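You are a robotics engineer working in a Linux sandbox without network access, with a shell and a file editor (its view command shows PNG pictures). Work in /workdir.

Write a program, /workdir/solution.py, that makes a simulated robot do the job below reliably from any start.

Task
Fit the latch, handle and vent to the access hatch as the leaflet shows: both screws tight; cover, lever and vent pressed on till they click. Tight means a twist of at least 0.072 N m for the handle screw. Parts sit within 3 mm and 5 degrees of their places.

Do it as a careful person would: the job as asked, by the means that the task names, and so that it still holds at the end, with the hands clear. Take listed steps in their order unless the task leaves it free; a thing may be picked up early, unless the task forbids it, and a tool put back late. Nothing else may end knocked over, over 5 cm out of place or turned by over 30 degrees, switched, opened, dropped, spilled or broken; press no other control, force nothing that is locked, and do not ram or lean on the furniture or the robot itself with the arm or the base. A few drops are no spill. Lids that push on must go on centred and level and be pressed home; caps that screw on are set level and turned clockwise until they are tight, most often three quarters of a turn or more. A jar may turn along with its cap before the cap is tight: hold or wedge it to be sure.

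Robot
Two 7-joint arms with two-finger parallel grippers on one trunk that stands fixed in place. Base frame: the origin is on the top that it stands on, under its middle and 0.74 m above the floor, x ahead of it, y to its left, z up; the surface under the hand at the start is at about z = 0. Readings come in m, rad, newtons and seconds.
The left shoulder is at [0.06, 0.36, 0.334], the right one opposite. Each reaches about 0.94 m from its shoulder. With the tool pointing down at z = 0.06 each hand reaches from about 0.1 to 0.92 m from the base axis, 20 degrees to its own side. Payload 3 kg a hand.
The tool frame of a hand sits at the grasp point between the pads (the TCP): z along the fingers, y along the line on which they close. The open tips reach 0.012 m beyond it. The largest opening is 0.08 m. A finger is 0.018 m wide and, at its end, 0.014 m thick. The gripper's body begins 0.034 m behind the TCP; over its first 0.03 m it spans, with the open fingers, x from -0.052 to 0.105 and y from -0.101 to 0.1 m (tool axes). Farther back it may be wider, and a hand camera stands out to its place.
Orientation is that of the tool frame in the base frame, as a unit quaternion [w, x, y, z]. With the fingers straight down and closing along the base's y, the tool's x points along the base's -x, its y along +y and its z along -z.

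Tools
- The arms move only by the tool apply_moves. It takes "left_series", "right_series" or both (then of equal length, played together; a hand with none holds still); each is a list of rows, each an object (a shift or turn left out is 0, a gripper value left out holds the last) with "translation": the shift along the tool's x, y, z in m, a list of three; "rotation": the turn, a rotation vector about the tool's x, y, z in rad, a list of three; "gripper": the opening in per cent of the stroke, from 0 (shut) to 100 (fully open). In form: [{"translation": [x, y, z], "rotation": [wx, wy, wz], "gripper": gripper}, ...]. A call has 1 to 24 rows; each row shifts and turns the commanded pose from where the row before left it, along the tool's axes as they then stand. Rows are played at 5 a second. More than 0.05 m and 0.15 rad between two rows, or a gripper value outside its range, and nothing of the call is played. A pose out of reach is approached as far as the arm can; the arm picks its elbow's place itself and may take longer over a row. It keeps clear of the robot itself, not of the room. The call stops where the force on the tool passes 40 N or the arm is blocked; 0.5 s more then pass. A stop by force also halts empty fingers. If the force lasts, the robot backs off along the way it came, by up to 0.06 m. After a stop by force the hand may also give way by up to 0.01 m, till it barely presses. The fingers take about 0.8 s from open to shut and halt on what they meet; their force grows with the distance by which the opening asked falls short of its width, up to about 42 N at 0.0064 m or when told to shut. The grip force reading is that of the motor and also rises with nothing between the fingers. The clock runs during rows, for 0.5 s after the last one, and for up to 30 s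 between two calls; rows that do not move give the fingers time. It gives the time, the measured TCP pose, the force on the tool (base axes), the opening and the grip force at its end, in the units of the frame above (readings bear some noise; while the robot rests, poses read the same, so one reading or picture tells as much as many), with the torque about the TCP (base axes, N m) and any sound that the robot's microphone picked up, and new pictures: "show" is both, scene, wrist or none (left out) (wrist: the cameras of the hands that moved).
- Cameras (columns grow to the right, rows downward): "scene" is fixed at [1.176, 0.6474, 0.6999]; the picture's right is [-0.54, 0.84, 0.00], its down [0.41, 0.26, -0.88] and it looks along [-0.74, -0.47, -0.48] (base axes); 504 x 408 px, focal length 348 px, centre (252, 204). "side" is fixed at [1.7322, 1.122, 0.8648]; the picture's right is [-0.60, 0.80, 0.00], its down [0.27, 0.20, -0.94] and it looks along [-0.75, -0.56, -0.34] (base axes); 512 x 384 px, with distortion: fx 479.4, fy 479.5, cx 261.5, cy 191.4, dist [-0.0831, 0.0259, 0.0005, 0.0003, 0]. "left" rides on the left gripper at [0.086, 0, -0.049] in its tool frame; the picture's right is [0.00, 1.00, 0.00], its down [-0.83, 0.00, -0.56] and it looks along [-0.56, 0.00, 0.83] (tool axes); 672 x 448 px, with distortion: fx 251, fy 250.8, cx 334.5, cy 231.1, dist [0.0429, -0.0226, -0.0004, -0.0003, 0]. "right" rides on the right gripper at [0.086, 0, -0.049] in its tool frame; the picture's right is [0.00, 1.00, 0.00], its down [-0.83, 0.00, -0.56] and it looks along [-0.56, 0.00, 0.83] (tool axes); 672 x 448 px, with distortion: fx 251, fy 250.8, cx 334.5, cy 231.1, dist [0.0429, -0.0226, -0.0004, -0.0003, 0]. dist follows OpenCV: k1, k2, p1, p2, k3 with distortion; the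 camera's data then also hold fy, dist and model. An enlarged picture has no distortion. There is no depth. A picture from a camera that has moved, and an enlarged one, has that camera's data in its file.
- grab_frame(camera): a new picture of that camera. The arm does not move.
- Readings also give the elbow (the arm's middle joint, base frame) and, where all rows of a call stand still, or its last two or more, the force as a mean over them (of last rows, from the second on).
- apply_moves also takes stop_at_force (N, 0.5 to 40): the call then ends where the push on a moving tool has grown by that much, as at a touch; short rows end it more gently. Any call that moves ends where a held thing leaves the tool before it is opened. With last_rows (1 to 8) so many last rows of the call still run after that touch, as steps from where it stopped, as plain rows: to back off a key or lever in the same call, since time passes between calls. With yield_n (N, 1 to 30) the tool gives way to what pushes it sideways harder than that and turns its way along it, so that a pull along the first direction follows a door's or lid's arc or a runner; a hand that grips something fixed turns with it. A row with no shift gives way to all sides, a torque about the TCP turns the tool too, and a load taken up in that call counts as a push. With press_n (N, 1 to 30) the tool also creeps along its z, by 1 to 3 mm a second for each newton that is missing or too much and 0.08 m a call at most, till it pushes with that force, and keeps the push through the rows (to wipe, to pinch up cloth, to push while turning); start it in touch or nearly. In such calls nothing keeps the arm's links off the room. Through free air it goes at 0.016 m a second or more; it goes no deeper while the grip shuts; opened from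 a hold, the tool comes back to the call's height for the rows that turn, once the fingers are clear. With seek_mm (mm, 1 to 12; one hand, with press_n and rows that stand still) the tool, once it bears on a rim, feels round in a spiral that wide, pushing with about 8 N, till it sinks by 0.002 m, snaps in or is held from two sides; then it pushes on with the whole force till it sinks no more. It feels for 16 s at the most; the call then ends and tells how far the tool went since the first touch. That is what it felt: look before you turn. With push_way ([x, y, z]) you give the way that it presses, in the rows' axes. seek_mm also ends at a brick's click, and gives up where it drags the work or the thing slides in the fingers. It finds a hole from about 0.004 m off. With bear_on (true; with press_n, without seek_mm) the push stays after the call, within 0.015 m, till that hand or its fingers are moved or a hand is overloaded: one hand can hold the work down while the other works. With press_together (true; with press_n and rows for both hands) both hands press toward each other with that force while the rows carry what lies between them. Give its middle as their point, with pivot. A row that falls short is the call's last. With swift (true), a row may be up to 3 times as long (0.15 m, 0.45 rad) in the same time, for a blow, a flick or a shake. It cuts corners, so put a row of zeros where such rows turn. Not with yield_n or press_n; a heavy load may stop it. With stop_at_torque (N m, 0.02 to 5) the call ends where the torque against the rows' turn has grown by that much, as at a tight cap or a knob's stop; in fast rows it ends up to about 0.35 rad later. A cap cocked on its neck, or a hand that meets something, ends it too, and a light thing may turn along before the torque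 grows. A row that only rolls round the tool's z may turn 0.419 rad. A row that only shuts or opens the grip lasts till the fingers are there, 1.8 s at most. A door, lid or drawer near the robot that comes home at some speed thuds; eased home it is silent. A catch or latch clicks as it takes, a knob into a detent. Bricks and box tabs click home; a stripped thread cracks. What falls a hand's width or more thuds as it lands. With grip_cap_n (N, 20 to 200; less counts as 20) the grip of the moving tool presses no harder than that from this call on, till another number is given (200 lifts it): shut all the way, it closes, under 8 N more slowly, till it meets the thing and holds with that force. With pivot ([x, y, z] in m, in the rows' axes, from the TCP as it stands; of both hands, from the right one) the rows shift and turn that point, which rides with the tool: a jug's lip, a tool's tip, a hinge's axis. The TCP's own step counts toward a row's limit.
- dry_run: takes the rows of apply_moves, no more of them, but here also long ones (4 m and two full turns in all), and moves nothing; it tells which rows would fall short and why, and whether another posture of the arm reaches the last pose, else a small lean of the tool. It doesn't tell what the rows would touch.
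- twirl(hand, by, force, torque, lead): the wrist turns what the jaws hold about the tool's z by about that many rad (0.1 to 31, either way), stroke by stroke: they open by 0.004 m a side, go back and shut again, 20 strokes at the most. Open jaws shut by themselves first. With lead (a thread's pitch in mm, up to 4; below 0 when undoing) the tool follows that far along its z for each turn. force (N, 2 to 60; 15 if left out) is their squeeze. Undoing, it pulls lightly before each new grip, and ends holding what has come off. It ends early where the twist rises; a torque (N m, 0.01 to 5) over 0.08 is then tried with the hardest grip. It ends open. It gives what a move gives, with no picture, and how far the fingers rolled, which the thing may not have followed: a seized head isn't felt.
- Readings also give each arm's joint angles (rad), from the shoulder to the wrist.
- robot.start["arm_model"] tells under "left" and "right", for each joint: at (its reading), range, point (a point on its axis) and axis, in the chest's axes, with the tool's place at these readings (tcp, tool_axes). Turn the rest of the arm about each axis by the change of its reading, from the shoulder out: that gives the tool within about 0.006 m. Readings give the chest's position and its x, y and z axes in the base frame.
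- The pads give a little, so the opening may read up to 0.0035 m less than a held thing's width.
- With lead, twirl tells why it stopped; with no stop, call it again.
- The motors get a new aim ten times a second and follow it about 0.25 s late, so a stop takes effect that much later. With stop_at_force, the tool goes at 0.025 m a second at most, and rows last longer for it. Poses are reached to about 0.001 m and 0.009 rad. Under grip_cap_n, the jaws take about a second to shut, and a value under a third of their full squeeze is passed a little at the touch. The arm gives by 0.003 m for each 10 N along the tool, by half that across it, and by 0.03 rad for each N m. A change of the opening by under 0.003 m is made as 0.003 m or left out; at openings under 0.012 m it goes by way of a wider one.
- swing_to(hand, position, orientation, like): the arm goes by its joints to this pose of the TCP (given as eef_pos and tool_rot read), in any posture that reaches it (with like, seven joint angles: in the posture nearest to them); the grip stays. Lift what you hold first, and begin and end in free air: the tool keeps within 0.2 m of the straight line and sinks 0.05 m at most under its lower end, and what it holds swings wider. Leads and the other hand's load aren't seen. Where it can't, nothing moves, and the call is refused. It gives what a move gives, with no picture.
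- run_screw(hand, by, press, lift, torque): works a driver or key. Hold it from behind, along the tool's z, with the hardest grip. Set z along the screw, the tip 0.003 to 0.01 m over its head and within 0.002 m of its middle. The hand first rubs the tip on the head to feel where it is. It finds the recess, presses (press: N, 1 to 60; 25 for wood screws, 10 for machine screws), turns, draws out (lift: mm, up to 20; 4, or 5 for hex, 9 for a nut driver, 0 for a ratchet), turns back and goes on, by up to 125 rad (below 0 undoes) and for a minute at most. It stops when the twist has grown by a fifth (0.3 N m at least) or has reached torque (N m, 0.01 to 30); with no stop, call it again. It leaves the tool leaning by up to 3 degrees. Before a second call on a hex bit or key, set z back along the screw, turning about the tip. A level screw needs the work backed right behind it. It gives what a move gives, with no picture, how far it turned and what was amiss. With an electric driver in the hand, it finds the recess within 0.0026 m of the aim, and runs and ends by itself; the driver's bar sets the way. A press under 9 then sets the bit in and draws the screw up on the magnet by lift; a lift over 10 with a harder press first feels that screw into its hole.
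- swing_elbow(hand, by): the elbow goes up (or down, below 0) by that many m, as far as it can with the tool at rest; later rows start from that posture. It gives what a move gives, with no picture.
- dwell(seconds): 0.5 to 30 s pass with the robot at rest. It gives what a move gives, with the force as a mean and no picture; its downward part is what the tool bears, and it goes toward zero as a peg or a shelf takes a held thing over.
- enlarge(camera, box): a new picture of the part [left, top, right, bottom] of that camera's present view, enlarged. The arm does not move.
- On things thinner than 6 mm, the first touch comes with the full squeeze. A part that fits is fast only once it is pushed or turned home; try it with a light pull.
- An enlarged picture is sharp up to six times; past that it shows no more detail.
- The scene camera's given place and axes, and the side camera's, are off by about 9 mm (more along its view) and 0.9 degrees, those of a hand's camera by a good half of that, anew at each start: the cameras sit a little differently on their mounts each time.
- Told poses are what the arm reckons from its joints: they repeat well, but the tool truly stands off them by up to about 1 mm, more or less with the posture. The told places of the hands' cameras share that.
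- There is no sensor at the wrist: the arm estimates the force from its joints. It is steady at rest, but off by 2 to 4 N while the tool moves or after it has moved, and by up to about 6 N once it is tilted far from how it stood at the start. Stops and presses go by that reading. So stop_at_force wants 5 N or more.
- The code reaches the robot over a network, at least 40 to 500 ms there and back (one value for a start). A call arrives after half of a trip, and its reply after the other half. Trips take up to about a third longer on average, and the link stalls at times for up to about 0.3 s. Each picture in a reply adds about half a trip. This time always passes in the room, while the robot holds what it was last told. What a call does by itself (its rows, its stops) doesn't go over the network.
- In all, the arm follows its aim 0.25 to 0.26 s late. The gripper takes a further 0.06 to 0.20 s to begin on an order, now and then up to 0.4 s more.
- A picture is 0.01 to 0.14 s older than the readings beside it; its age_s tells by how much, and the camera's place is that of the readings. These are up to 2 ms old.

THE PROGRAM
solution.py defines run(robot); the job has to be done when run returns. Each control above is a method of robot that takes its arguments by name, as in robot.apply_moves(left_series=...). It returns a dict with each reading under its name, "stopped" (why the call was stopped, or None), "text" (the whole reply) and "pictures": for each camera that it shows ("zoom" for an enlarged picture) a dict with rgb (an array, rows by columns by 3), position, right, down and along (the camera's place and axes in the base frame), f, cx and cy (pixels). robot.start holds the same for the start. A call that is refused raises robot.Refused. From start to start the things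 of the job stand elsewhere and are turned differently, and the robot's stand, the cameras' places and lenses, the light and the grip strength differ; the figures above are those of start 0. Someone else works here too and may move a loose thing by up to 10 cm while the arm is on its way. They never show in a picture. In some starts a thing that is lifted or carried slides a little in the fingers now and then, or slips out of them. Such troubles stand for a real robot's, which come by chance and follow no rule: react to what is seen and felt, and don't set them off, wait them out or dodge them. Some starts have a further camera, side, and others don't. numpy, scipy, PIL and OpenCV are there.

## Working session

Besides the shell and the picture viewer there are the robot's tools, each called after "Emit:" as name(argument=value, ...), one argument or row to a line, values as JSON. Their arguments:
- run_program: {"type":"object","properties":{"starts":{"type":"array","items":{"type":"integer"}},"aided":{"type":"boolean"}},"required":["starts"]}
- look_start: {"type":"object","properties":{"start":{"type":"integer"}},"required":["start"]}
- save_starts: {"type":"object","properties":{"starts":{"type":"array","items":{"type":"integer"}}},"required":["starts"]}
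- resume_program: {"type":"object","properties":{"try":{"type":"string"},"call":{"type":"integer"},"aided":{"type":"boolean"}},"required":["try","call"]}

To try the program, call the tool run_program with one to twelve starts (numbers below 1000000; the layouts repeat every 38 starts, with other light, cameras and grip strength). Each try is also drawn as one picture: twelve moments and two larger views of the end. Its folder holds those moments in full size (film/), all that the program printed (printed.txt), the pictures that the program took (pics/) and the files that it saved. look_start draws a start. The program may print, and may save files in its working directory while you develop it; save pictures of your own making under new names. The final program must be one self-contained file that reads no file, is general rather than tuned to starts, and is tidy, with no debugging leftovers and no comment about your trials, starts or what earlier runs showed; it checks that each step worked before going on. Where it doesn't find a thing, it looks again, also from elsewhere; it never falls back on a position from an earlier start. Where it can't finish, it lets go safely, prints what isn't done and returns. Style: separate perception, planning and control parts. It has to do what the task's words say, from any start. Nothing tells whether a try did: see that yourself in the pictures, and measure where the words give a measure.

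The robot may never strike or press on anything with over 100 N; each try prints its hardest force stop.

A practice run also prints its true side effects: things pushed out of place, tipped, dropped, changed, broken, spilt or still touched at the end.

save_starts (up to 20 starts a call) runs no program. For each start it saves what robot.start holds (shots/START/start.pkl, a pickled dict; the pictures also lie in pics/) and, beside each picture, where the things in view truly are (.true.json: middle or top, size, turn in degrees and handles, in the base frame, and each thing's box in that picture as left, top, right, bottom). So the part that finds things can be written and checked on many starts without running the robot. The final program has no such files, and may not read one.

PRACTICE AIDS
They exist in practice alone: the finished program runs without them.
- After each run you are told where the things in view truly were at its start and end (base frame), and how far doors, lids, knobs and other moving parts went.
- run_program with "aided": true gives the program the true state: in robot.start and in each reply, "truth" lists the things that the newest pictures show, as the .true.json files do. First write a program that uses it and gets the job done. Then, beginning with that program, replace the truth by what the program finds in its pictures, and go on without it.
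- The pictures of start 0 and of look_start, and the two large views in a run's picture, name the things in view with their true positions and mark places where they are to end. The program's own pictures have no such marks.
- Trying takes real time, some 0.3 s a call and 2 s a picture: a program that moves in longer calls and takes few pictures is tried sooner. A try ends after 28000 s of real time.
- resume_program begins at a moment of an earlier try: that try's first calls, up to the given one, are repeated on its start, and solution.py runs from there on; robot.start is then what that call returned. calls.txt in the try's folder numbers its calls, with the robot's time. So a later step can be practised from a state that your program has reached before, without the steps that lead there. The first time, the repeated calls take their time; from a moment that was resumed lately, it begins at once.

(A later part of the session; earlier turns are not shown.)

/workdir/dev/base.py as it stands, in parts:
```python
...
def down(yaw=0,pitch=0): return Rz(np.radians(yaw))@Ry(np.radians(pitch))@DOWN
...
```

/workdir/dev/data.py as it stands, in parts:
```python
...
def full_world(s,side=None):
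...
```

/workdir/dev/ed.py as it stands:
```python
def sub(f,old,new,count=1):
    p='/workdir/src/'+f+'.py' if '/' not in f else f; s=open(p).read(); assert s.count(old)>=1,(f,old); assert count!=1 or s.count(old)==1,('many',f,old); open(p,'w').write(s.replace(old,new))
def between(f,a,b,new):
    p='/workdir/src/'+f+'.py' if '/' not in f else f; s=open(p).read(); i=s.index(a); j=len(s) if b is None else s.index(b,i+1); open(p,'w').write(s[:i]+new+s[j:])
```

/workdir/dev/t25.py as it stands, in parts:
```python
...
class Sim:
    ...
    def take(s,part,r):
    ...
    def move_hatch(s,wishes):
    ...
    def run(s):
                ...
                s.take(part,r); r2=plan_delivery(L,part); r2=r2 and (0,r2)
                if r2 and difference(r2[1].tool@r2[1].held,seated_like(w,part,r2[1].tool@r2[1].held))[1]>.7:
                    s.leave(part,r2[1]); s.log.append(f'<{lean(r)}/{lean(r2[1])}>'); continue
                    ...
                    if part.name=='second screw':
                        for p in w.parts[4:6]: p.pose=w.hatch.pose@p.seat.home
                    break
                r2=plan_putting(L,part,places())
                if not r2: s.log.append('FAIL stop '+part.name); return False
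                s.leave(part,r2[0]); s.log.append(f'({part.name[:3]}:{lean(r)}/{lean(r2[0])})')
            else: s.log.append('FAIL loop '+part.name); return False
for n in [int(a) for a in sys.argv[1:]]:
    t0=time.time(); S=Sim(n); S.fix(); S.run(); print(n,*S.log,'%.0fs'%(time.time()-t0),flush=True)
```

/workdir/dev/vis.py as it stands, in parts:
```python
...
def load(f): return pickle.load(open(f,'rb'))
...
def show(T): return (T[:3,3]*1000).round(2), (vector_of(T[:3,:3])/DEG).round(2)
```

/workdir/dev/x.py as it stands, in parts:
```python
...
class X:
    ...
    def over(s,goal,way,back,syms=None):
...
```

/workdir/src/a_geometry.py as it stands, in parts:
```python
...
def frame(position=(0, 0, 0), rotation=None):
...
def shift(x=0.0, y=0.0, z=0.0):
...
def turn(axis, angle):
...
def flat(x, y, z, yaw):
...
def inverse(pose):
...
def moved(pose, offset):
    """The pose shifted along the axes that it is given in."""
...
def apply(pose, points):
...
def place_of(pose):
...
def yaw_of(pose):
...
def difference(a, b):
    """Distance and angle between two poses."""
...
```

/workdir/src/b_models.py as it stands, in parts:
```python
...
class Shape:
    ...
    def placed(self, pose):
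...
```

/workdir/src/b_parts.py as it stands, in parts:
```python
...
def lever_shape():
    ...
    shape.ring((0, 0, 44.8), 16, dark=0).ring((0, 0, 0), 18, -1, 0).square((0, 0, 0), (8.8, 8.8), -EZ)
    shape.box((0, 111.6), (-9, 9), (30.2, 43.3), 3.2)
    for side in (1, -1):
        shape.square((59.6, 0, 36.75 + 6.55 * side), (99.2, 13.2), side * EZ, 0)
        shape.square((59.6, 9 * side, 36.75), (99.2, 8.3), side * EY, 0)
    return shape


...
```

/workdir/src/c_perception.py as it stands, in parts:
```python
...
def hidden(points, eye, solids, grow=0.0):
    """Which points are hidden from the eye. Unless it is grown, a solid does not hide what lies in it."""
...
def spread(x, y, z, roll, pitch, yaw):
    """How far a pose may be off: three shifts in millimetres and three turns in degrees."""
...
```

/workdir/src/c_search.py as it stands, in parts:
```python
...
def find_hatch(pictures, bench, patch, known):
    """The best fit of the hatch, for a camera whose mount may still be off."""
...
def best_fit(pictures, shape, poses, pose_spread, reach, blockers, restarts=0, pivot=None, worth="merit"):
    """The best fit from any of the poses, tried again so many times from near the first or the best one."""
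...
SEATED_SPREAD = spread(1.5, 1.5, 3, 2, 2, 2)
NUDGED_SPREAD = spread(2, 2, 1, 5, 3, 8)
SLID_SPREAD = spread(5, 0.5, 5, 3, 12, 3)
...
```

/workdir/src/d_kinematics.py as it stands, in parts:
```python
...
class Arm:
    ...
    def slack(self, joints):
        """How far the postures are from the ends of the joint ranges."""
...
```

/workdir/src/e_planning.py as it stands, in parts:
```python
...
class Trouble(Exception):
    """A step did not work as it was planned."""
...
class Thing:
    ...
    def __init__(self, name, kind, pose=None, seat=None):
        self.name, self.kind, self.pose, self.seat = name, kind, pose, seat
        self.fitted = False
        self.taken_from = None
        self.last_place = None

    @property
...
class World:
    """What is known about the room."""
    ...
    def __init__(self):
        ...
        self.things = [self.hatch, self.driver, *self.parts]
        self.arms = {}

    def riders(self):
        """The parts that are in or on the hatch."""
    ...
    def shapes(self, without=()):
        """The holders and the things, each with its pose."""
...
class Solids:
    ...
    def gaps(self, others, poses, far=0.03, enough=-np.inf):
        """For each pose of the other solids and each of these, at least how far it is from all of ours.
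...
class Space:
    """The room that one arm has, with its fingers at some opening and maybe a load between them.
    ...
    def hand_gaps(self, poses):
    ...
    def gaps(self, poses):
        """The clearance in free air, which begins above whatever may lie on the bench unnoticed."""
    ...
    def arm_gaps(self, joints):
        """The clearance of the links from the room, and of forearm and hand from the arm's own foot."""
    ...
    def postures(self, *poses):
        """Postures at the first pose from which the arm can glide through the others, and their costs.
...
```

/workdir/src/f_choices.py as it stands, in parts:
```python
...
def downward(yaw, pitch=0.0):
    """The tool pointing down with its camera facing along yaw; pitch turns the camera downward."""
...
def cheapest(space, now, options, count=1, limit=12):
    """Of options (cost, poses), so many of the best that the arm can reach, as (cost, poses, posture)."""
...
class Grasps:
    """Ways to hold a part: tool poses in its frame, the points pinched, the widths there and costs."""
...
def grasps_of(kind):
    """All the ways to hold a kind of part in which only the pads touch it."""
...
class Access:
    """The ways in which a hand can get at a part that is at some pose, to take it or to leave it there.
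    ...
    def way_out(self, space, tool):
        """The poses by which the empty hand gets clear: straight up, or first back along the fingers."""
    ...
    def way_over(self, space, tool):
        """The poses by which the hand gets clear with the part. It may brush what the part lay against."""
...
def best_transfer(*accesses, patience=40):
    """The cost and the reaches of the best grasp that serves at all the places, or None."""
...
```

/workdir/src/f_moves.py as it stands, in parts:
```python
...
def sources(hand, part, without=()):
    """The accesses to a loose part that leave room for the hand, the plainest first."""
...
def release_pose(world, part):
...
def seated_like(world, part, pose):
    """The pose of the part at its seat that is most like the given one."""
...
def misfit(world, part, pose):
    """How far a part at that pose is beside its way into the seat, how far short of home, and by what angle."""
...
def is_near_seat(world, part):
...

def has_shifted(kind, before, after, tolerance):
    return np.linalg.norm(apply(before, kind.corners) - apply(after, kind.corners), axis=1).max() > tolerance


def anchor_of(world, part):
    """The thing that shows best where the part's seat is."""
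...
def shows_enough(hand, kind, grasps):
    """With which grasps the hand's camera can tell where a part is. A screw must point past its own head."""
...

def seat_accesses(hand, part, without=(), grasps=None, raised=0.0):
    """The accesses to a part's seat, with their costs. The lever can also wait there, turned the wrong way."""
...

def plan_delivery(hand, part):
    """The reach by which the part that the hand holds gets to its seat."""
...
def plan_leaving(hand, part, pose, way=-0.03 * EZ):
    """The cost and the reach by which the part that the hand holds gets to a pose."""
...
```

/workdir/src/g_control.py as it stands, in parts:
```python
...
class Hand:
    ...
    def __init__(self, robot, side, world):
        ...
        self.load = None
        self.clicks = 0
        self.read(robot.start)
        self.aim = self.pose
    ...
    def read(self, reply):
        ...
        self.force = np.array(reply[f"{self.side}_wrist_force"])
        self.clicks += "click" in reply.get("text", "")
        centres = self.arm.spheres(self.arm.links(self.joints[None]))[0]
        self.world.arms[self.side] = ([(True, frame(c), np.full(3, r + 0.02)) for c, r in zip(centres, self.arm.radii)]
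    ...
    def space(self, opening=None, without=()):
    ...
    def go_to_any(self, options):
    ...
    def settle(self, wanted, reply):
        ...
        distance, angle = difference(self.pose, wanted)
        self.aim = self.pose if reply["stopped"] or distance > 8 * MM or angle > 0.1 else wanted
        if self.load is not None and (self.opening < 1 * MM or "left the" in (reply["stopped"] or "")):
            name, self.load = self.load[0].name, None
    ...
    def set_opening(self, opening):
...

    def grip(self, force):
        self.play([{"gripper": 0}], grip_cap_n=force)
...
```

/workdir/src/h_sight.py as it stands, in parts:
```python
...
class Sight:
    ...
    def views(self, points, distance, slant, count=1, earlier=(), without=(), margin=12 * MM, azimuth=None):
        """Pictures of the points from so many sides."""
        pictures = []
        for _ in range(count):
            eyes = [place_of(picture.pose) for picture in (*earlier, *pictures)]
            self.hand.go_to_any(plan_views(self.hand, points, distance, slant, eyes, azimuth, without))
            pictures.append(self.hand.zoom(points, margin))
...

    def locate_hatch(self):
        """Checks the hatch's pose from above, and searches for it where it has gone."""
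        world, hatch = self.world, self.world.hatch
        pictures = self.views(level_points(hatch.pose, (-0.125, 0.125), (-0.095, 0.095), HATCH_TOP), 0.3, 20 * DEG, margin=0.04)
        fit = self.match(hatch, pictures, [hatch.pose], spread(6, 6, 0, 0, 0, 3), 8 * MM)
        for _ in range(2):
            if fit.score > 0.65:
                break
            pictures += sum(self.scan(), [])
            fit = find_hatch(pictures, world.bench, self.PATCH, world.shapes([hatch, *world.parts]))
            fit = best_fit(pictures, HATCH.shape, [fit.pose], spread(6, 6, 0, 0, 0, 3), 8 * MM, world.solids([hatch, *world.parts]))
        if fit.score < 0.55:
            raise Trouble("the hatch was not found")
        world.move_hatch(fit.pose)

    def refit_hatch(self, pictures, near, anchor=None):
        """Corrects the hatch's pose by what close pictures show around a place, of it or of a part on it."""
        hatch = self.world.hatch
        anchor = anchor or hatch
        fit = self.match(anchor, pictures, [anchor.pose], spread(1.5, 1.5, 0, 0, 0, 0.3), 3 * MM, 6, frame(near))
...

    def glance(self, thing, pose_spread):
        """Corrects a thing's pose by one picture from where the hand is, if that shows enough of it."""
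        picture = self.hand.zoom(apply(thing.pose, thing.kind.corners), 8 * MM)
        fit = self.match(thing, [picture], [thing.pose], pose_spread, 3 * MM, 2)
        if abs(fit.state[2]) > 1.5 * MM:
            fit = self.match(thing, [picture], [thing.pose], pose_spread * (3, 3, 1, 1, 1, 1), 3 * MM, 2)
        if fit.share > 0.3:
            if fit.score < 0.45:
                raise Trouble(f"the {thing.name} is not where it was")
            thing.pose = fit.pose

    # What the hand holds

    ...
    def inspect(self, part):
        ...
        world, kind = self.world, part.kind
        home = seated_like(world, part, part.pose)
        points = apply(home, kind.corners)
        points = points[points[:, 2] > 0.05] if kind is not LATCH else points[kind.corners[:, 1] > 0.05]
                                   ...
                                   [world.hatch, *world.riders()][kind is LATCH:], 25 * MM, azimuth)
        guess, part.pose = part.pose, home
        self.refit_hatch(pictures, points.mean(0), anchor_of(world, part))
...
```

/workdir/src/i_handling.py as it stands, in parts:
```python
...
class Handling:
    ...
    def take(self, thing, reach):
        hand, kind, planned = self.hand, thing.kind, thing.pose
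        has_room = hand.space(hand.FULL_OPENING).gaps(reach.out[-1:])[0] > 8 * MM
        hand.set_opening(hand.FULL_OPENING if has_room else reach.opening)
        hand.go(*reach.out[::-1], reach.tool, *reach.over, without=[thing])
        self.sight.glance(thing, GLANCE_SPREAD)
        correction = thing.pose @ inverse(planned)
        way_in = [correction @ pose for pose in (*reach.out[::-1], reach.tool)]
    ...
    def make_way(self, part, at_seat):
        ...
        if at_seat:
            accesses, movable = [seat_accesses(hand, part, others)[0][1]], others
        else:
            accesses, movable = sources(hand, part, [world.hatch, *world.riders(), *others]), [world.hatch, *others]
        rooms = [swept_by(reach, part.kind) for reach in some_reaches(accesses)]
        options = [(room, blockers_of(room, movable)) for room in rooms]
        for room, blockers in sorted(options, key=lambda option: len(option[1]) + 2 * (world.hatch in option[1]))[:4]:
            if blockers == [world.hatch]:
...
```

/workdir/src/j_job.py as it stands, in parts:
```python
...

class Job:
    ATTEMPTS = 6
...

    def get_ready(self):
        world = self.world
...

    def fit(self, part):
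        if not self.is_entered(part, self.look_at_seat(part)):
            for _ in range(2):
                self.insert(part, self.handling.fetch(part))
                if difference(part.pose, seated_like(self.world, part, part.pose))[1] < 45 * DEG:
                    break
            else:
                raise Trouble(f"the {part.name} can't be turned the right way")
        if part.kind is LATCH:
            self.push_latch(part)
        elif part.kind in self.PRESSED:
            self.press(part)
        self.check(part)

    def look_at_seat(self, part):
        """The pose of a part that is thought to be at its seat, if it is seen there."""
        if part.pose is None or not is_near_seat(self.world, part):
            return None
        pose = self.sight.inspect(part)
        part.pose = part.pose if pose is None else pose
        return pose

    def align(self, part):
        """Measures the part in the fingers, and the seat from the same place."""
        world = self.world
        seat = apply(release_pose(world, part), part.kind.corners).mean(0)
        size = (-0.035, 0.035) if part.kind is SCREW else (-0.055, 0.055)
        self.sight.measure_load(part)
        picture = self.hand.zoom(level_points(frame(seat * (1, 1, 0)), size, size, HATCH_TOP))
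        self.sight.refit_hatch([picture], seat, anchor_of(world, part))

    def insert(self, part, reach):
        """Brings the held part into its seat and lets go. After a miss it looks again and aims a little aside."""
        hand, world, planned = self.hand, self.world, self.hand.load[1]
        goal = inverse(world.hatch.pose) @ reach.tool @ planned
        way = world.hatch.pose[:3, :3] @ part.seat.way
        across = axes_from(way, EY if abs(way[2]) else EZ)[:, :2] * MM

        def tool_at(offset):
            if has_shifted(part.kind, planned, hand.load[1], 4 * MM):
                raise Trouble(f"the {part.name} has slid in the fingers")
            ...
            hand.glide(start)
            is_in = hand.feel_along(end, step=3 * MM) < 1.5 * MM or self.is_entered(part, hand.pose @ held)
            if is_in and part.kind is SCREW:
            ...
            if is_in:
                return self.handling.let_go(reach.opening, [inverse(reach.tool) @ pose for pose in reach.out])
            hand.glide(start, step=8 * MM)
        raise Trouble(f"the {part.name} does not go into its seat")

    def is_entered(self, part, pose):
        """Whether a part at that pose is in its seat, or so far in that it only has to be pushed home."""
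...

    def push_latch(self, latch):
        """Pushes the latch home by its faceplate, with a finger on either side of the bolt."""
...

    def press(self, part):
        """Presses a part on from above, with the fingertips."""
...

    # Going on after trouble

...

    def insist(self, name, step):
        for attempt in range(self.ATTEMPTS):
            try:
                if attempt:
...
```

```bash
cd /workdir/dev; cat > e1.py <<'E'
from ed import *
sub('b_parts','(99.2, 13.2), side * EZ, 0)','(99.2, 13), side * EZ, 0, 0.3)')
sub('b_parts','(99.2, 8.3), side * EY, 0)','(99.2, 8.3), side * EY, 0, 0.3)')
sub('b_parts','shape.box((0, 111.6), (-9, 9), (30.2, 43.3), 3.2)','shape.box((0, 111.6), (-8.9, 8.9), (30.2, 43.3), 3.2)')
sub('b_parts','(59.6, 9 * side, 36.75)','(59.6, 8.9 * side, 36.75)')
sub('e_planning','''        self.fitted = False
''','''        self.fitted = False
        self.is_tight = False
        self.presses = 0
''')
sub('e_planning','''        self.arms = {}
''','''        self.arms = {}
        self.sounds = ""
''')
sub('g_control','''        self.clicks = 0
''','')
sub('g_control','''        self.clicks += "click" in reply.get("text", "")
''','''        self.world.sounds += reply.get("heard") or ""
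''')
sub('g_control','''        self.aim = self.pose if reply["stopped"] or distance > 8 * MM or angle > 0.1 else wanted
''','''        give = 8 * MM + 0.4 * MM * np.linalg.norm(self.force)
        self.aim = self.pose if reply["stopped"] or distance > give or angle > 0.1 else wanted
''')
sub('g_control','''    def grip(self, force):''','''    def open_wide(self, *places):
        """Takes the empty fingers out of the camera's view, if there is room for that here and at the places."""
        has_room = self.load is None and self.space(self.FULL_OPENING).gaps([self.pose, *places]).min() > 8 * MM
        if has_room:
            self.set_opening(self.FULL_OPENING)
        return has_room

    def grip(self, force):''')
sub('i_handling','''        has_room = hand.space(hand.FULL_OPENING).gaps(reach.out[-1:])[0] > 8 * MM
        hand.set_opening(hand.FULL_OPENING if has_room else reach.opening)
''','''        if not hand.open_wide(reach.out[-1]):
            hand.set_opening(reach.opening)
''')
sub('i_handling','''            accesses, movable = [seat_accesses(hand, part, others)[0][1]], others
        else:
            accesses, movable = sources(hand, part, [world.hatch, *world.riders(), *others]), [world.hatch, *others]
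''','''            accesses, movable = [seat_accesses(hand, part, others)[0][1]], others
        elif part in world.riders():
            accesses, movable = sources(hand, part, others), others
        else:
            accesses, movable = sources(hand, part, [world.hatch, *world.riders(), *others]), [world.hatch, *others]
''')
sub('h_sight','''        pictures = []
        for _ in range(count):
            eyes''','''        pictures = []
        self.hand.open_wide()
        for _ in range(count):
            eyes''')
between('h_sight','    def locate_hatch','    def refit_hatch','''    def locate_hatch(self):
        """Checks the hatch's pose from above, and searches for it where it has gone."""
        world, hatch = self.world, self.world.hatch
        top = level_points(hatch.pose, (-0.125, 0.125), (-0.095, 0.095), HATCH_TOP)
        pictures = self.views(top, 0.3, 20 * DEG, 2, margin=0.04)
        fit = self.match(hatch, pictures, [hatch.pose], spread(4, 4, 0, 0, 0, 2), 6 * MM, 8)
        for _ in range(2):
            if fit.score > 0.75:
                break
            pictures += sum(self.scan(), [])
            pose = find_hatch(pictures, world.bench, self.PATCH, world.shapes([hatch, *world.parts])).pose
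            blockers = world.solids([hatch, *world.parts]) + [
                solid for part in world.riders() for solid in part.kind.shape.placed(pose @ inverse(hatch.pose) @ part.pose)]
            fit = best_fit(pictures, HATCH.shape, [pose, hatch.pose], spread(4, 4, 0, 0, 0, 2), 6 * MM, blockers, 6)
        if fit.score < 0.55:
            raise Trouble("the hatch was not found")
        world.move_hatch(fit.pose)

''')
sub('h_sight','''        home = seated_like(world, part, part.pose)
        points = apply''','''        guess = world.hatch.pose @ part.seat.home if part.pose is None else part.pose
        home = seated_like(world, part, guess)
        points = apply''')
between('h_sight','        guess, part.pose = part.pose, home',None,'''        before, part.pose = part.pose, home
        try:
            self.refit_hatch(pictures, points.mean(0), world.hatch if kind is COVER else anchor_of(world, part))
        finally:
            home, part.pose = part.pose, before
        blockers = world.solids([part, world.hatch] if kind is CASSETTE else [part])
        fits = [best_fit(pictures, kind.shape, [home, guess], SEATED_SPREAD, 3 * MM, blockers, 2)]
        if fits[0].score < self.PLAIN:
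            fits.append(best_fit(pictures, kind.shape, [home, guess], COCKED_SPREAD, 5 * MM, blockers, 8))
            fits[-1].score -= 0.05
        fit = max(fits, key=lambda fit: fit.score)
        return fit.pose if fit.score > 0.45 else None
''')
sub('c_search','NUDGED_SPREAD =','COCKED_SPREAD = spread(2.5, 2.5, 4, 7, 7, 3)\nNUDGED_SPREAD =')
between('f_moves','def seat_accesses','def plan_delivery','''def holds_neck(poses):
    """Whether tools at these poses in the lever's frame hold it so near its axis that they can press it on."""
    return np.hypot(poses[..., 0, 3], poses[..., 1, 3]) < 9 * MM


def seat_accesses(hand, part, without=(), grasps=None, raised=0.0):
    """The accesses to a part's seat, with their costs. The lever can also wait there for a better grip."""
    grasps, world = grasps or grasps_of(part.kind), hand.world
    pose, way = moved(release_pose(world, part), EZ * raised), world.hatch.pose[:3, :3] @ part.seat.way
    options = [(0, 0, shows_enough(hand, part.kind, grasps))]
    if part.kind is LEVER:
        waiting = [(4, 0, ~holds_neck(grasps.poses))] + [(7, yaw, True) for yaw in (90, 180, 270)]
        is_waiting = part.pose is not None and is_on_spindle(world, part.pose)
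        options = [(0, 0, holds_neck(grasps.poses))] + [(cost + 10 * is_waiting, *rest) for cost, *rest in waiting]
    return [(cost, Access(hand, part.kind, pose @ turn(EZ, yaw * DEG), 5 * MM, [part, *without], way, grasps, wanted))
            for cost, yaw, wanted in options]


''')
sub('f_moves','def has_shifted','''def is_on_spindle(world, pose):
    return np.linalg.norm((place_of(pose) - place_of(world.hatch.pose @ SPINDLE_AXIS))[:2]) < 8 * MM and pose[2, 2] > 0.9


def has_shifted''')
between('j_job','class Job:','    def get_ready','''# How many millimetres short of home a part may be, and how many degrees askew: once it has entered
# its seat and only has to be pushed on, and when it is fitted. A screw is fitted when it stands in its hole.
ENTERED = {LATCH: (35, 7), SPINDLE: (5, 7), CASSETTE: (11, 25), PLATE: (1.5, 4), SCREW: (9, 12),
           COVER: (5, 7), LEVER: (12, 7), VENT: (8, 10)}
FITTED = {**ENTERED, LATCH: (1.5, 5), CASSETTE: (2.5, 8), COVER: (1.5, 3), LEVER: (2, 4), VENT: (1.5, 3)}
SCREWED_DOWN = {SCREW: (1.8, 12)}


class Job:
    ATTEMPTS = 7
    SNAP_FORCES = (20, 32)
    SCREW_TORQUE = 0.12
    # How many millimetres aside a part is aimed, try by try.
    AIMS = np.array([(0, 0), (0, 0), (0.9, 0), (-0.9, 0), (0, 0.9), (0, -0.9), (1.3, 1.3), (-1.3, -1.3), (1.3, -1.3), (-1.3, 1.3)])
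    # For the parts that the fingertips press: the height to press at, and the opening to do it with.
    PRESSED = {CASSETTE: (11.5 * MM, 17 * MM), COVER: (14.8 * MM, 30 * MM), VENT: (20.7 * MM, 20 * MM)}

    def __init__(self, robot):
        self.robot, self.world = robot, World()
        self.hands = [Hand(robot, side, self.world) for side in ("left", "right")]
        self.hand = self.sight = self.handling = None

    def steps(self):
        fitting = [(f"fit the {part.name}", functools.partial(self.fit, part)) for part in self.world.parts]
        cover = [part.kind for part in self.world.parts].index(COVER)
        return [("find the hatch and the parts", self.get_ready), *fitting[:cover],
                ("tighten the screws", self.tighten_screws), *fitting[cover:]]

''')
between('j_job','    def fit(self, part):','    def align','''    def fit(self, part):
        kind, pose = part.kind, self.look_at_seat(part)
        is_there = self.sits(part, pose, ENTERED)
        if kind in (COVER, LEVER, VENT) and (kind is LEVER or part.presses > 1) and not self.has_snapped():
            is_there = False
        if not is_there and not any(self.deliver(part) for _ in range(3)):
            raise Trouble(f"the {part.name} can't be turned the right way")
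        if kind is LATCH:
            self.push_latch(part)
        elif kind in (COVER, VENT) or kind is CASSETTE and is_there and not self.sits(part, pose, FITTED):
            self.press(part)
        self.check(part)

    def has_snapped(self):
        return "snap" in self.world.sounds or "click" in self.world.sounds

    def sits(self, part, pose, limits):
        """Whether a part at that pose is in its seat, within the limits."""
        if pose is None:
            return False
        aside, out, angle = misfit(self.world, part, pose)
        return aside < 2.2 * MM and out < limits[part.kind][0] * MM and angle < limits[part.kind][1] * DEG

    def look_at_seat(self, part):
        """The pose of a part that may be at its seat, if it is seen there."""
        if part.taken_from is None or self.handling.held is part or part.pose is not None and not is_near_seat(self.world, part):
            return None
        pose = self.sight.inspect(part)
        part.pose = part.pose if pose is None else pose
        return pose

    def deliver(self, part):
        """Brings a part to its seat and lets go. Tells whether it can stay, as the lever may need another grip."""
        hand, reach = self.hand, self.handling.fetch(part)
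        self.world.sounds, part.presses = "", 0
        self.insert(part, reach)
        can_stay = part.kind is not LEVER or holds_neck(inverse(hand.load[1])) and self.sits(part, hand.pose @ hand.load[1], ENTERED)
        if can_stay and part.kind is LEVER:
            self.snap_on(self.world.hatch.pose @ part.seat.home @ inverse(hand.load[1]))
        self.handling.let_go(reach.opening, [inverse(reach.tool) @ pose for pose in reach.out])
        return can_stay

''')
sub('j_job','''"""Brings the held part into its seat and lets go. After''','''"""Brings the held part into its seat. After''')
sub('j_job','self.is_entered(part, hand.pose @ held)','self.sits(part, hand.pose @ held, ENTERED)')
sub('j_job','''                return self.handling.let_go(reach.opening, [inverse(reach.tool) @ pose for pose in reach.out])
            hand.glide(start, step=8''','''                return
            hand.glide(start, step=8''')
between('j_job','    def is_entered','    def push_latch','')
between('j_job','    def press(self, part):','    # Going on after trouble','''    def snap_on(self, tool):
        """Pushes down past a pose of the tool, harder each time, till a part is heard to snap on."""
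        for force in self.SNAP_FORCES:
            self.hand.glide(moved(tool, -EZ * 20 * MM), step=1.2 * MM, stop_at_force=force)
            if self.has_snapped():
                break
        self.hand.glide(self.hand.pose)

    def press(self, part):
        """Presses a part down with the fingertips, one of them on its highest side."""
        hand, world = self.hand, self.world
        height, opening = self.PRESSED[part.kind]
        top = world.hatch.pose @ part.seat.home @ shift(z=height + Grasps.TIP)
        hand.set_opening(opening)
        tools = [frame(place_of(top), downward(yaw_of(top) + yaw)) for yaw in np.arange(12) * 30 * DEG]
        room = hand.space(without=[part]).hand_gaps(tools)
        options = [(10 * abs(tool[:3, 0] @ part.pose[:3, 2]), [moved(tool, EZ * 0.05), tool])
                   for tool, gap in zip(tools, room) if gap > 0.5 * MM]
        above, tool = hand.go_to_any(cheapest(hand.space(without=[part]), hand.joints, options, 3))
        part.presses += 1
        if part.kind is CASSETTE:
            hand.feel_along(tool, step=2 * MM)
        elif hand.feel_along(moved(tool, EZ * 2 * MM)) < 12 * MM:
            self.snap_on(tool)
        hand.glide(above)
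        part.pose = seated_like(world, part, part.pose)

    def check(self, part):
        """Looks whether the part is at home in its seat."""
        pose = self.sight.inspect(part)
        if pose is None:
            raise Trouble(f"the {part.name} is not at its seat")
        part.pose = pose
        if not self.sits(part, pose, FITTED):
            aside, out, angle = misfit(self.world, part, pose)
            raise Trouble(f"the {part.name} is {aside / MM:.1f} mm beside its seat, {out / MM:.1f} mm out of it "
                          f"and {angle / DEG:.0f} degrees askew")
        if part.kind in (COVER, LEVER, VENT) and not self.has_snapped():
            raise Trouble(f"the {part.name} was not heard to snap on")
        part.pose, part.fitted = pose if part.kind is SCREW else seated_like(self.world, part, pose), True

    # The screws

    def tighten_screws(self):
        """Drives each screw home, puts the driver back, and looks whether the heads are down."""
        screws = [part for part in self.world.parts if part.kind is SCREW]
        for screw in screws:
            if not screw.fitted:
                self.fit(screw)
        for screw in screws:
            screw.is_tight = screw.is_tight or any(self.drive(screw) for _ in range(3))
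        self.return_driver()
        for screw in screws:
            pose = self.look_at_seat(screw)
            screw.fitted, screw.is_tight = self.sits(screw, pose, ENTERED), screw.is_tight and self.sits(screw, pose, SCREWED_DOWN)
        if not all(screw.is_tight for screw in screws):
            raise Trouble("a screw is not tight")

    def take_driver(self):
        hand, driver = self.hand, self.world.driver
        upright = self.world.bench @ DRIVER_IN_HOLDER
        points = apply(upright, DRIVER.corners)
        pictures = self.sight.views(points[points[:, 2] > 0.08], 0.22, 45 * DEG, 2, without=[driver])
        fit = self.sight.match(driver, pictures, [upright @ turn(EZ, yaw * DEG) for yaw in range(-80, 81, 20)],
                               spread(2, 2, 0.5, 2, 2, 8), 4 * MM, 2)
        if fit.score < 0.55:
            raise Trouble("the driver is not in its holder")
        driver.pose = fit.pose
        from_behind = grasps_of(DRIVER).poses[:, 2, 2] < -0.999
        transfer = best_transfer(Access(hand, DRIVER, driver.pose, 20 * MM, [driver], -0.08 * EZ, wanted=from_behind))
        if not transfer:
            raise Trouble("the hand can't get at the driver")
        self.handling.take(driver, transfer[1])

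    def drive(self, screw):
        """Sets the bit over a screw and runs it in. Tells whether the twist rose with the head down."""
        hand, world, driver = self.hand, self.world, self.world.driver
        if self.handling.held is not driver:
            self.take_driver()

        def tool_at(yaw, height):
            return flat(*apply(screw.pose, SCREW_TOP) + EZ * height, yaw) @ inverse(hand.load[1])

        head, solids = apply(screw.pose, SCREW.corners), world.solids([screw])
        options = []
        for yaw in np.arange(12) * 30 * DEG:
            poses = [tool_at(yaw, 0.04), tool_at(yaw, -0.015)]
            if hand.space().hand_gaps(poses).min() > 15 * MM:
                options.append((3 * hidden(head, place_of(poses[1] @ hand.told_mount), solids).mean(), poses))
        above = hand.go_to_any(cheapest(hand.space(), hand.joints, options, 3))[0]
        yaw = yaw_of(above @ hand.load[1])
        for height in (25 * MM, 14 * MM):
            self.sight.measure_load(driver)
            hand.glide(tool_at(yaw, height))
            if not self.sight.glance(screw, spread(1.5, 1.5, 0.3, 1, 1, 0)):
                hand.glide(above)
                return False
        hand.glide(tool_at(yaw, 5 * MM))
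        reply = hand.read(self.robot.run_screw(hand=hand.side, by=120, press=10, lift=4, torque=self.SCREW_TORQUE))
        hand.aim, head_down = hand.pose, apply(world.hatch.pose @ screw.seat.home, SCREW_TOP)
        is_down = place_of(hand.pose @ hand.load[1])[2] < head_down[2] - 1.5 * MM
        hand.glide(moved(hand.pose, EZ * 0.045))
        if "twist has grown" in (reply["stopped"] or "") and is_down:
            screw.pose = seated_like(world, screw, screw.pose)
            return True
        return False

    def return_driver(self):
        hand, world, driver = self.hand, self.world, self.world.driver
        if self.handling.held is not driver:
            return
        self.sight.measure_load(driver)
        transfer = plan_leaving(hand, driver, world.bench @ DRIVER_IN_HOLDER, -0.072 * EZ)
        if not transfer:
            raise Trouble("the driver can't be got to its holder")
        reach = transfer[1]
        hand.go(*reach.over[::-1], reach.tool, *reach.out, without=[driver])
        for x, y in 2 * MM * self.AIMS:
            self.sight.measure_load(driver)
            tool = world.bench @ shift(x, y) @ DRIVER_IN_HOLDER @ inverse(hand.load[1])
            hand.glide(moved(tool, EZ * 0.072))
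            if hand.feel_along(tool) < 4 * MM:
                return self.handling.let_go(reach.opening, [inverse(reach.tool) @ pose for pose in reach.out])
            hand.glide(moved(tool, EZ * 0.075))
        raise Trouble("the driver does not go into its holder")

''')
sub('j_job','''    def insist(self, name, step):
''','''    def insist(self, name, step):
        self.world.sounds = ""
''')
between('h_sight','    def glance','    # What the hand holds','''    def glance(self, thing, pose_spread):
        """Corrects a thing's pose by one picture from where the hand is. Tells False if it is seen to be gone."""
        picture = self.hand.zoom(apply(thing.pose, thing.kind.corners), 8 * MM)
        fit = self.match(thing, [picture], [thing.pose], pose_spread, 3 * MM, 2)
        if abs(fit.state[2]) > 1.5 * MM:
            fit = self.match(thing, [picture], [thing.pose], pose_spread * (3, 3, 1, 1, 1, 1), 3 * MM, 2)
        if fit.share > 0.3 and fit.score > 0.45:
            thing.pose = fit.pose
        return fit.share <= 0.3 or fit.score > 0.45

''')
sub('i_handling','''        self.sight.glance(thing, GLANCE_SPREAD)
''','''        if not self.sight.glance(thing, GLANCE_SPREAD):
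            raise Trouble(f"the {thing.name} is not where it was")
''')
E
python3 e1.py; cat lib.py; export OMP_NUM_THREADS=1
python3 - <<'E'
from ed import *
sub('/workdir/dev/t25.py',"if r2 and difference(r2[1].tool@r2[1].held,seated_like(w,part,r2[1].tool@r2[1].held))[1]>.7:","if r2 and (difference(r2[1].tool@r2[1].held,seated_like(w,part,r2[1].tool@r2[1].held))[1]>.7 or part.kind is LEVER and not holds_neck(inverse(r2[1].held))):")
sub('/workdir/dev/t25.py',"                        for p in w.parts[4:6]: p.pose=w.hatch.pose@p.seat.home\n","""                        for p in w.parts[4:6]: p.pose=w.hatch.pose@p.seat.home
                        d=w.driver; tr=best_transfer(Access(L,DRIVER,d.pose,20*MM,[d],-0.08*EZ,wanted=grasps_of(DRIVER).poses[:,2,2]<-0.999))
                        if not tr: s.log.append('FAIL driver')
                    if part.kind in Job.PRESSED:
                        hh,op=Job.PRESSED[part.kind]; top=part.pose@shift(z=hh+.012); sp=L.space(op,[part]); T=[frame(place_of(top),downward(yaw_of(top)+y)) for y in np.arange(12)*30*DEG]
                        o=cheapest(sp,L.joints,[(0,[moved(t,EZ*.05),t]) for t,g in zip(T,sp.hand_gaps(T)) if g>.5*MM],3)
                        if len(o)<3: s.log.append(f'PRESS {part.name} {len(o)}')
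""")
E
(timeout 570 python3 t25.py $(seq 0 9) > o1 2>&1 & timeout 570 python3 t25.py $(seq 19 28) > o2 2>&1; wait); cat o1 o2
```

```text
import glob as _g
for _f in sorted(_g.glob('/workdir/src/*.py')):
    exec(compile(open(_f).read(),_f,'exec'))
import pickle,json,time,os,sys
np.set_printoptions(precision=4, suppress=True, linewidth=170)
0 spi:22/22 PRESS cassette 0 ros:30/30 (fir:7/7) fir:46/37 way:second screw HATCH [90. -0.] 0 (sec:7/8) sec:46/38 (lev:15/15) lev:45/45 63s
1 (lat:8/8) spi:23/22 PRESS cassette 0 (fir:1/1) fir:46/37 (sec:0/0) sec:46/37 (lev:22/22) <45/45> lev:0/0 43s
2 park latch [520, -30] park cassette [535, 60] HATCH [15. 60.] 75 (spi:45/45) spi:45/45 PRESS cassette 0 (fir:8/7) fir:46/38 (sec:38/38) sec:46/38 (lev:37/38) lev:30/60 59s
3 park latch [520, 15] HATCH [ 45. 120.] 15 way:spindle [no way 5] FAIL spindle 24s
4 spi:23/22 PRESS cassette 0 (fir:8/7) fir:46/37 (sec:16/16) sec:46/37 (lev:7/8) <45/45> lev:0/0 49s
5 spi:23/22 PRESS cassette 0 (fir:8/8) fir:46/37 way:second screw HATCH [60.  0.] 0 (sec:8/8) sec:46/38 (lev:10/8) <45/45> lev:0/0 way:vent HATCH [-15.  30.] 15 75s
6 spi:23/22 PRESS cassette 0 (fir:1/1) fir:46/37 (sec:0/0) sec:46/37 FAIL driver (lev:8/15) lev:45/45 ven:23/22 42s
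7 spi:23/22 way:cassette HATCH [-0. 45.] 30 cas:30/30 PRESS cassette 0 (fir:1/1) fir:46/38 (sec:7/7) sec:46/38 (lev:8/8) <30/60> lev:0/0 67s
8 spi:22/23 PRESS cassette 0 (fir:1/1) fir:46/37 (sec:31/31) sec:46/37 FAIL driver <45/45> lev:7/8 33s
9 spi:22/22 PRESS cassette 0 (fir:1/1) fir:46/37 (sec:7/7) sec:46/37 lev:23/23 28s
19 spi:23/23 PRESS cassette 0 (fir:1/1) fir:46/38 (sec:1/1) sec:46/37 (lev:15/15) <45/45> lev:0/0 44s
20 [no hatch move] 2s
21 way:spindle [no way 5] FAIL spindle 23s
22 (spi:45/45) spi:45/45 PRESS cassette 0 way:first screw [no way 0] FAIL first screw 23s
23 park latch [505, 210] park first screw [535, 0] park rose cover [400, 165] HATCH [ 0. 75.] 45 spi:23/22 PRESS cassette 0 (fir:15/0) fir:46/38 (sec:7/7) sec:46/38 (lev:11/38) lev:30/60 50s
24 spi:23/23 PRESS cassette 0 way:first screw HATCH [45. 15.] 0 (fir:8/8) fir:46/38 way:second screw [no way 0] FAIL second screw 47s
25 spi:23/23 PRESS cassette 0 (fir:29/29) fir:46/38 (sec:29/29) sec:46/38 (lev:22/7) lev:30/60 51s
26 spi:22/23 PRESS cassette 0 (fir:14/14) fir:46/38 way:second screw HATCH [45. -0.] 0 (sec:37/37) sec:46/37 lev:24/45 47s
27 spi:22/23 PRESS cassette 0 (fir:7/8) fir:46/38 way:second screw [no way 4] FAIL second screw 40s
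28 spi:22/23 PRESS cassette 0 (fir:1/1) fir:46/38 way:second screw HATCH [45.  0.] 0 (sec:22/22) sec:46/38 lev:14/60 58s
```

```bash
cd /workdir/dev; grep -c "snap_on\|tighten_screws" ../src/j_job.py; grep -n "nearest" ../src/e_planning.py; export OMP_NUM_THREADS=1; cat > t40.py <<'E'
from data import *
# why does an access fail?
def why(A,L,limit=400):
    c=collections.Counter(); ex={}
    rows=np.argsort(A.costs)[:limit]
    for row in rows:
        if A.costs[row]==np.inf: break
        tool=A.tools[row]; e=Space(L.world,L.arm,A.openings[row],None,A.without)
        J=L.arm.postures(tool)
        if not len(J): c['noik']+=1; continue
        J2=J[L.arm.slack(J)>0.1]
        if not len(J2): c['slack']+=1; continue
        g=e.arm_gaps(J2)
        if g.max()<0: c['armgap']+=1; ex['armgap']=max(ex.get('armgap',-9),g.max()); continue
        r=A.reach(row)
        if r: c['ok']+=1; continue
        held=inverse(A.kind.symmetries[A.copy[row]]@A.grasps.poses[A.grasp[row]])
        out=A.way_out(e,tool); over=out and A.way_over(Space(L.world,L.arm,A.grasps.widths[A.grasp[row]],(A.kind,held),A.without),tool)
        if not out: c['noout']+=1
        elif not over: c['noover']+=1
        else:
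            k='chain'+''.join('1' if len(e.postures(*ps)[0]) else '0' for ps in([out[-1]],[over[-1]],[*out[::-1],tool],[tool,*over])); c[k]+=1
    return dict(c),ex
if __name__=='__main__':
  for n in (21,6,8):
    w,L,T=full_world(n); w.is_surveyed=True
    print(n,L.side,'bench',show(w.bench))
    if n==21:
        sp=T['spindle']
        for A in itertools.islice(sources(L,sp),2): print(' src',why(A,L))
        print(' seat',why(seat_accesses(L,sp)[0][1],L,150))
    else:
        d=w.driver; A=Access(L,DRIVER,d.pose,20*MM,[d],-0.08*EZ,wanted=grasps_of(DRIVER).poses[:,2,2]<-0.999); print(len(A.costs),A.costs,why(A,L))
E
python3 t40.py
```

```text
5
191:        In a glide the arm goes on to whichever posture is nearest.
199:                nearest = np.linalg.norm(joints[:, None] - later[0], axis=-1).argmin(1)
200:                is_smooth = np.abs(joints - later[0][nearest]).max(1) < 0.2 + 6 * distance + 1.5 * angle
201:                costs = np.maximum(costs, np.where(is_smooth, later[1][nearest], np.inf))
21 left bench (array([242.55,  89.92,   0.  ]), array([ 0., -0., -0.]))
 src ({'chain1000': 44, 'chain1010': 2, 'chain1100': 44, 'ok': 40, 'chain0000': 54, 'chain1110': 20, 'chain1111': 2, 'armgap': 190, 'noout': 4}, {'armgap': np.float64(-0.0002718587509866269)})
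 src ({'chain1000': 44, 'chain1010': 2, 'chain1100': 44, 'ok': 40, 'chain0000': 54, 'chain1110': 20, 'chain1111': 2, 'armgap': 190, 'noout': 4}, {'armgap': np.float64(-0.0002718587509866269)})
 seat ({'ok': 150}, {})
6 right bench (array([ 339.63, -284.47,    0.  ]), array([ -0.  ,   0.  , -44.95]))
2 [0. 0.] ({'armgap': 2}, {'armgap': np.float64(-0.008768378993966701)})
8 right bench (array([ 343.06, -286.24,    0.  ]), array([  0.,   0., -45.]))
2 [0. 0.] ({'armgap': 2}, {'armgap': np.float64(-0.0030512596495400265)})
```

```bash
cd /workdir; ls; wc -l src/*.py dev/rig.py dev/t25.py dev/t40.py; printf 'from rig import *\ndef run(robot): go(robot)\n' > dev/exp.py; cat stub.py
```

```text
dev
mont.py
pics
runs
shots
solution.py
src
start0
stub.py
summ.py
summ.txt
   122 src/a_geometry.py
    99 src/b_models.py
   186 src/b_parts.py
   246 src/c_perception.py
   336 src/c_search.py
   108 src/d_kinematics.py
   284 src/e_planning.py
   216 src/f_choices.py
   291 src/f_moves.py
   150 src/g_control.py
   260 src/h_sight.py
   171 src/i_handling.py
   318 src/j_job.py
    59 dev/rig.py
    60 dev/t25.py
    33 dev/t40.py
  2939 total
import sys
sys.path.insert(0,'/workdir/dev')
exec(open('/workdir/dev/exp.py').read())
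```

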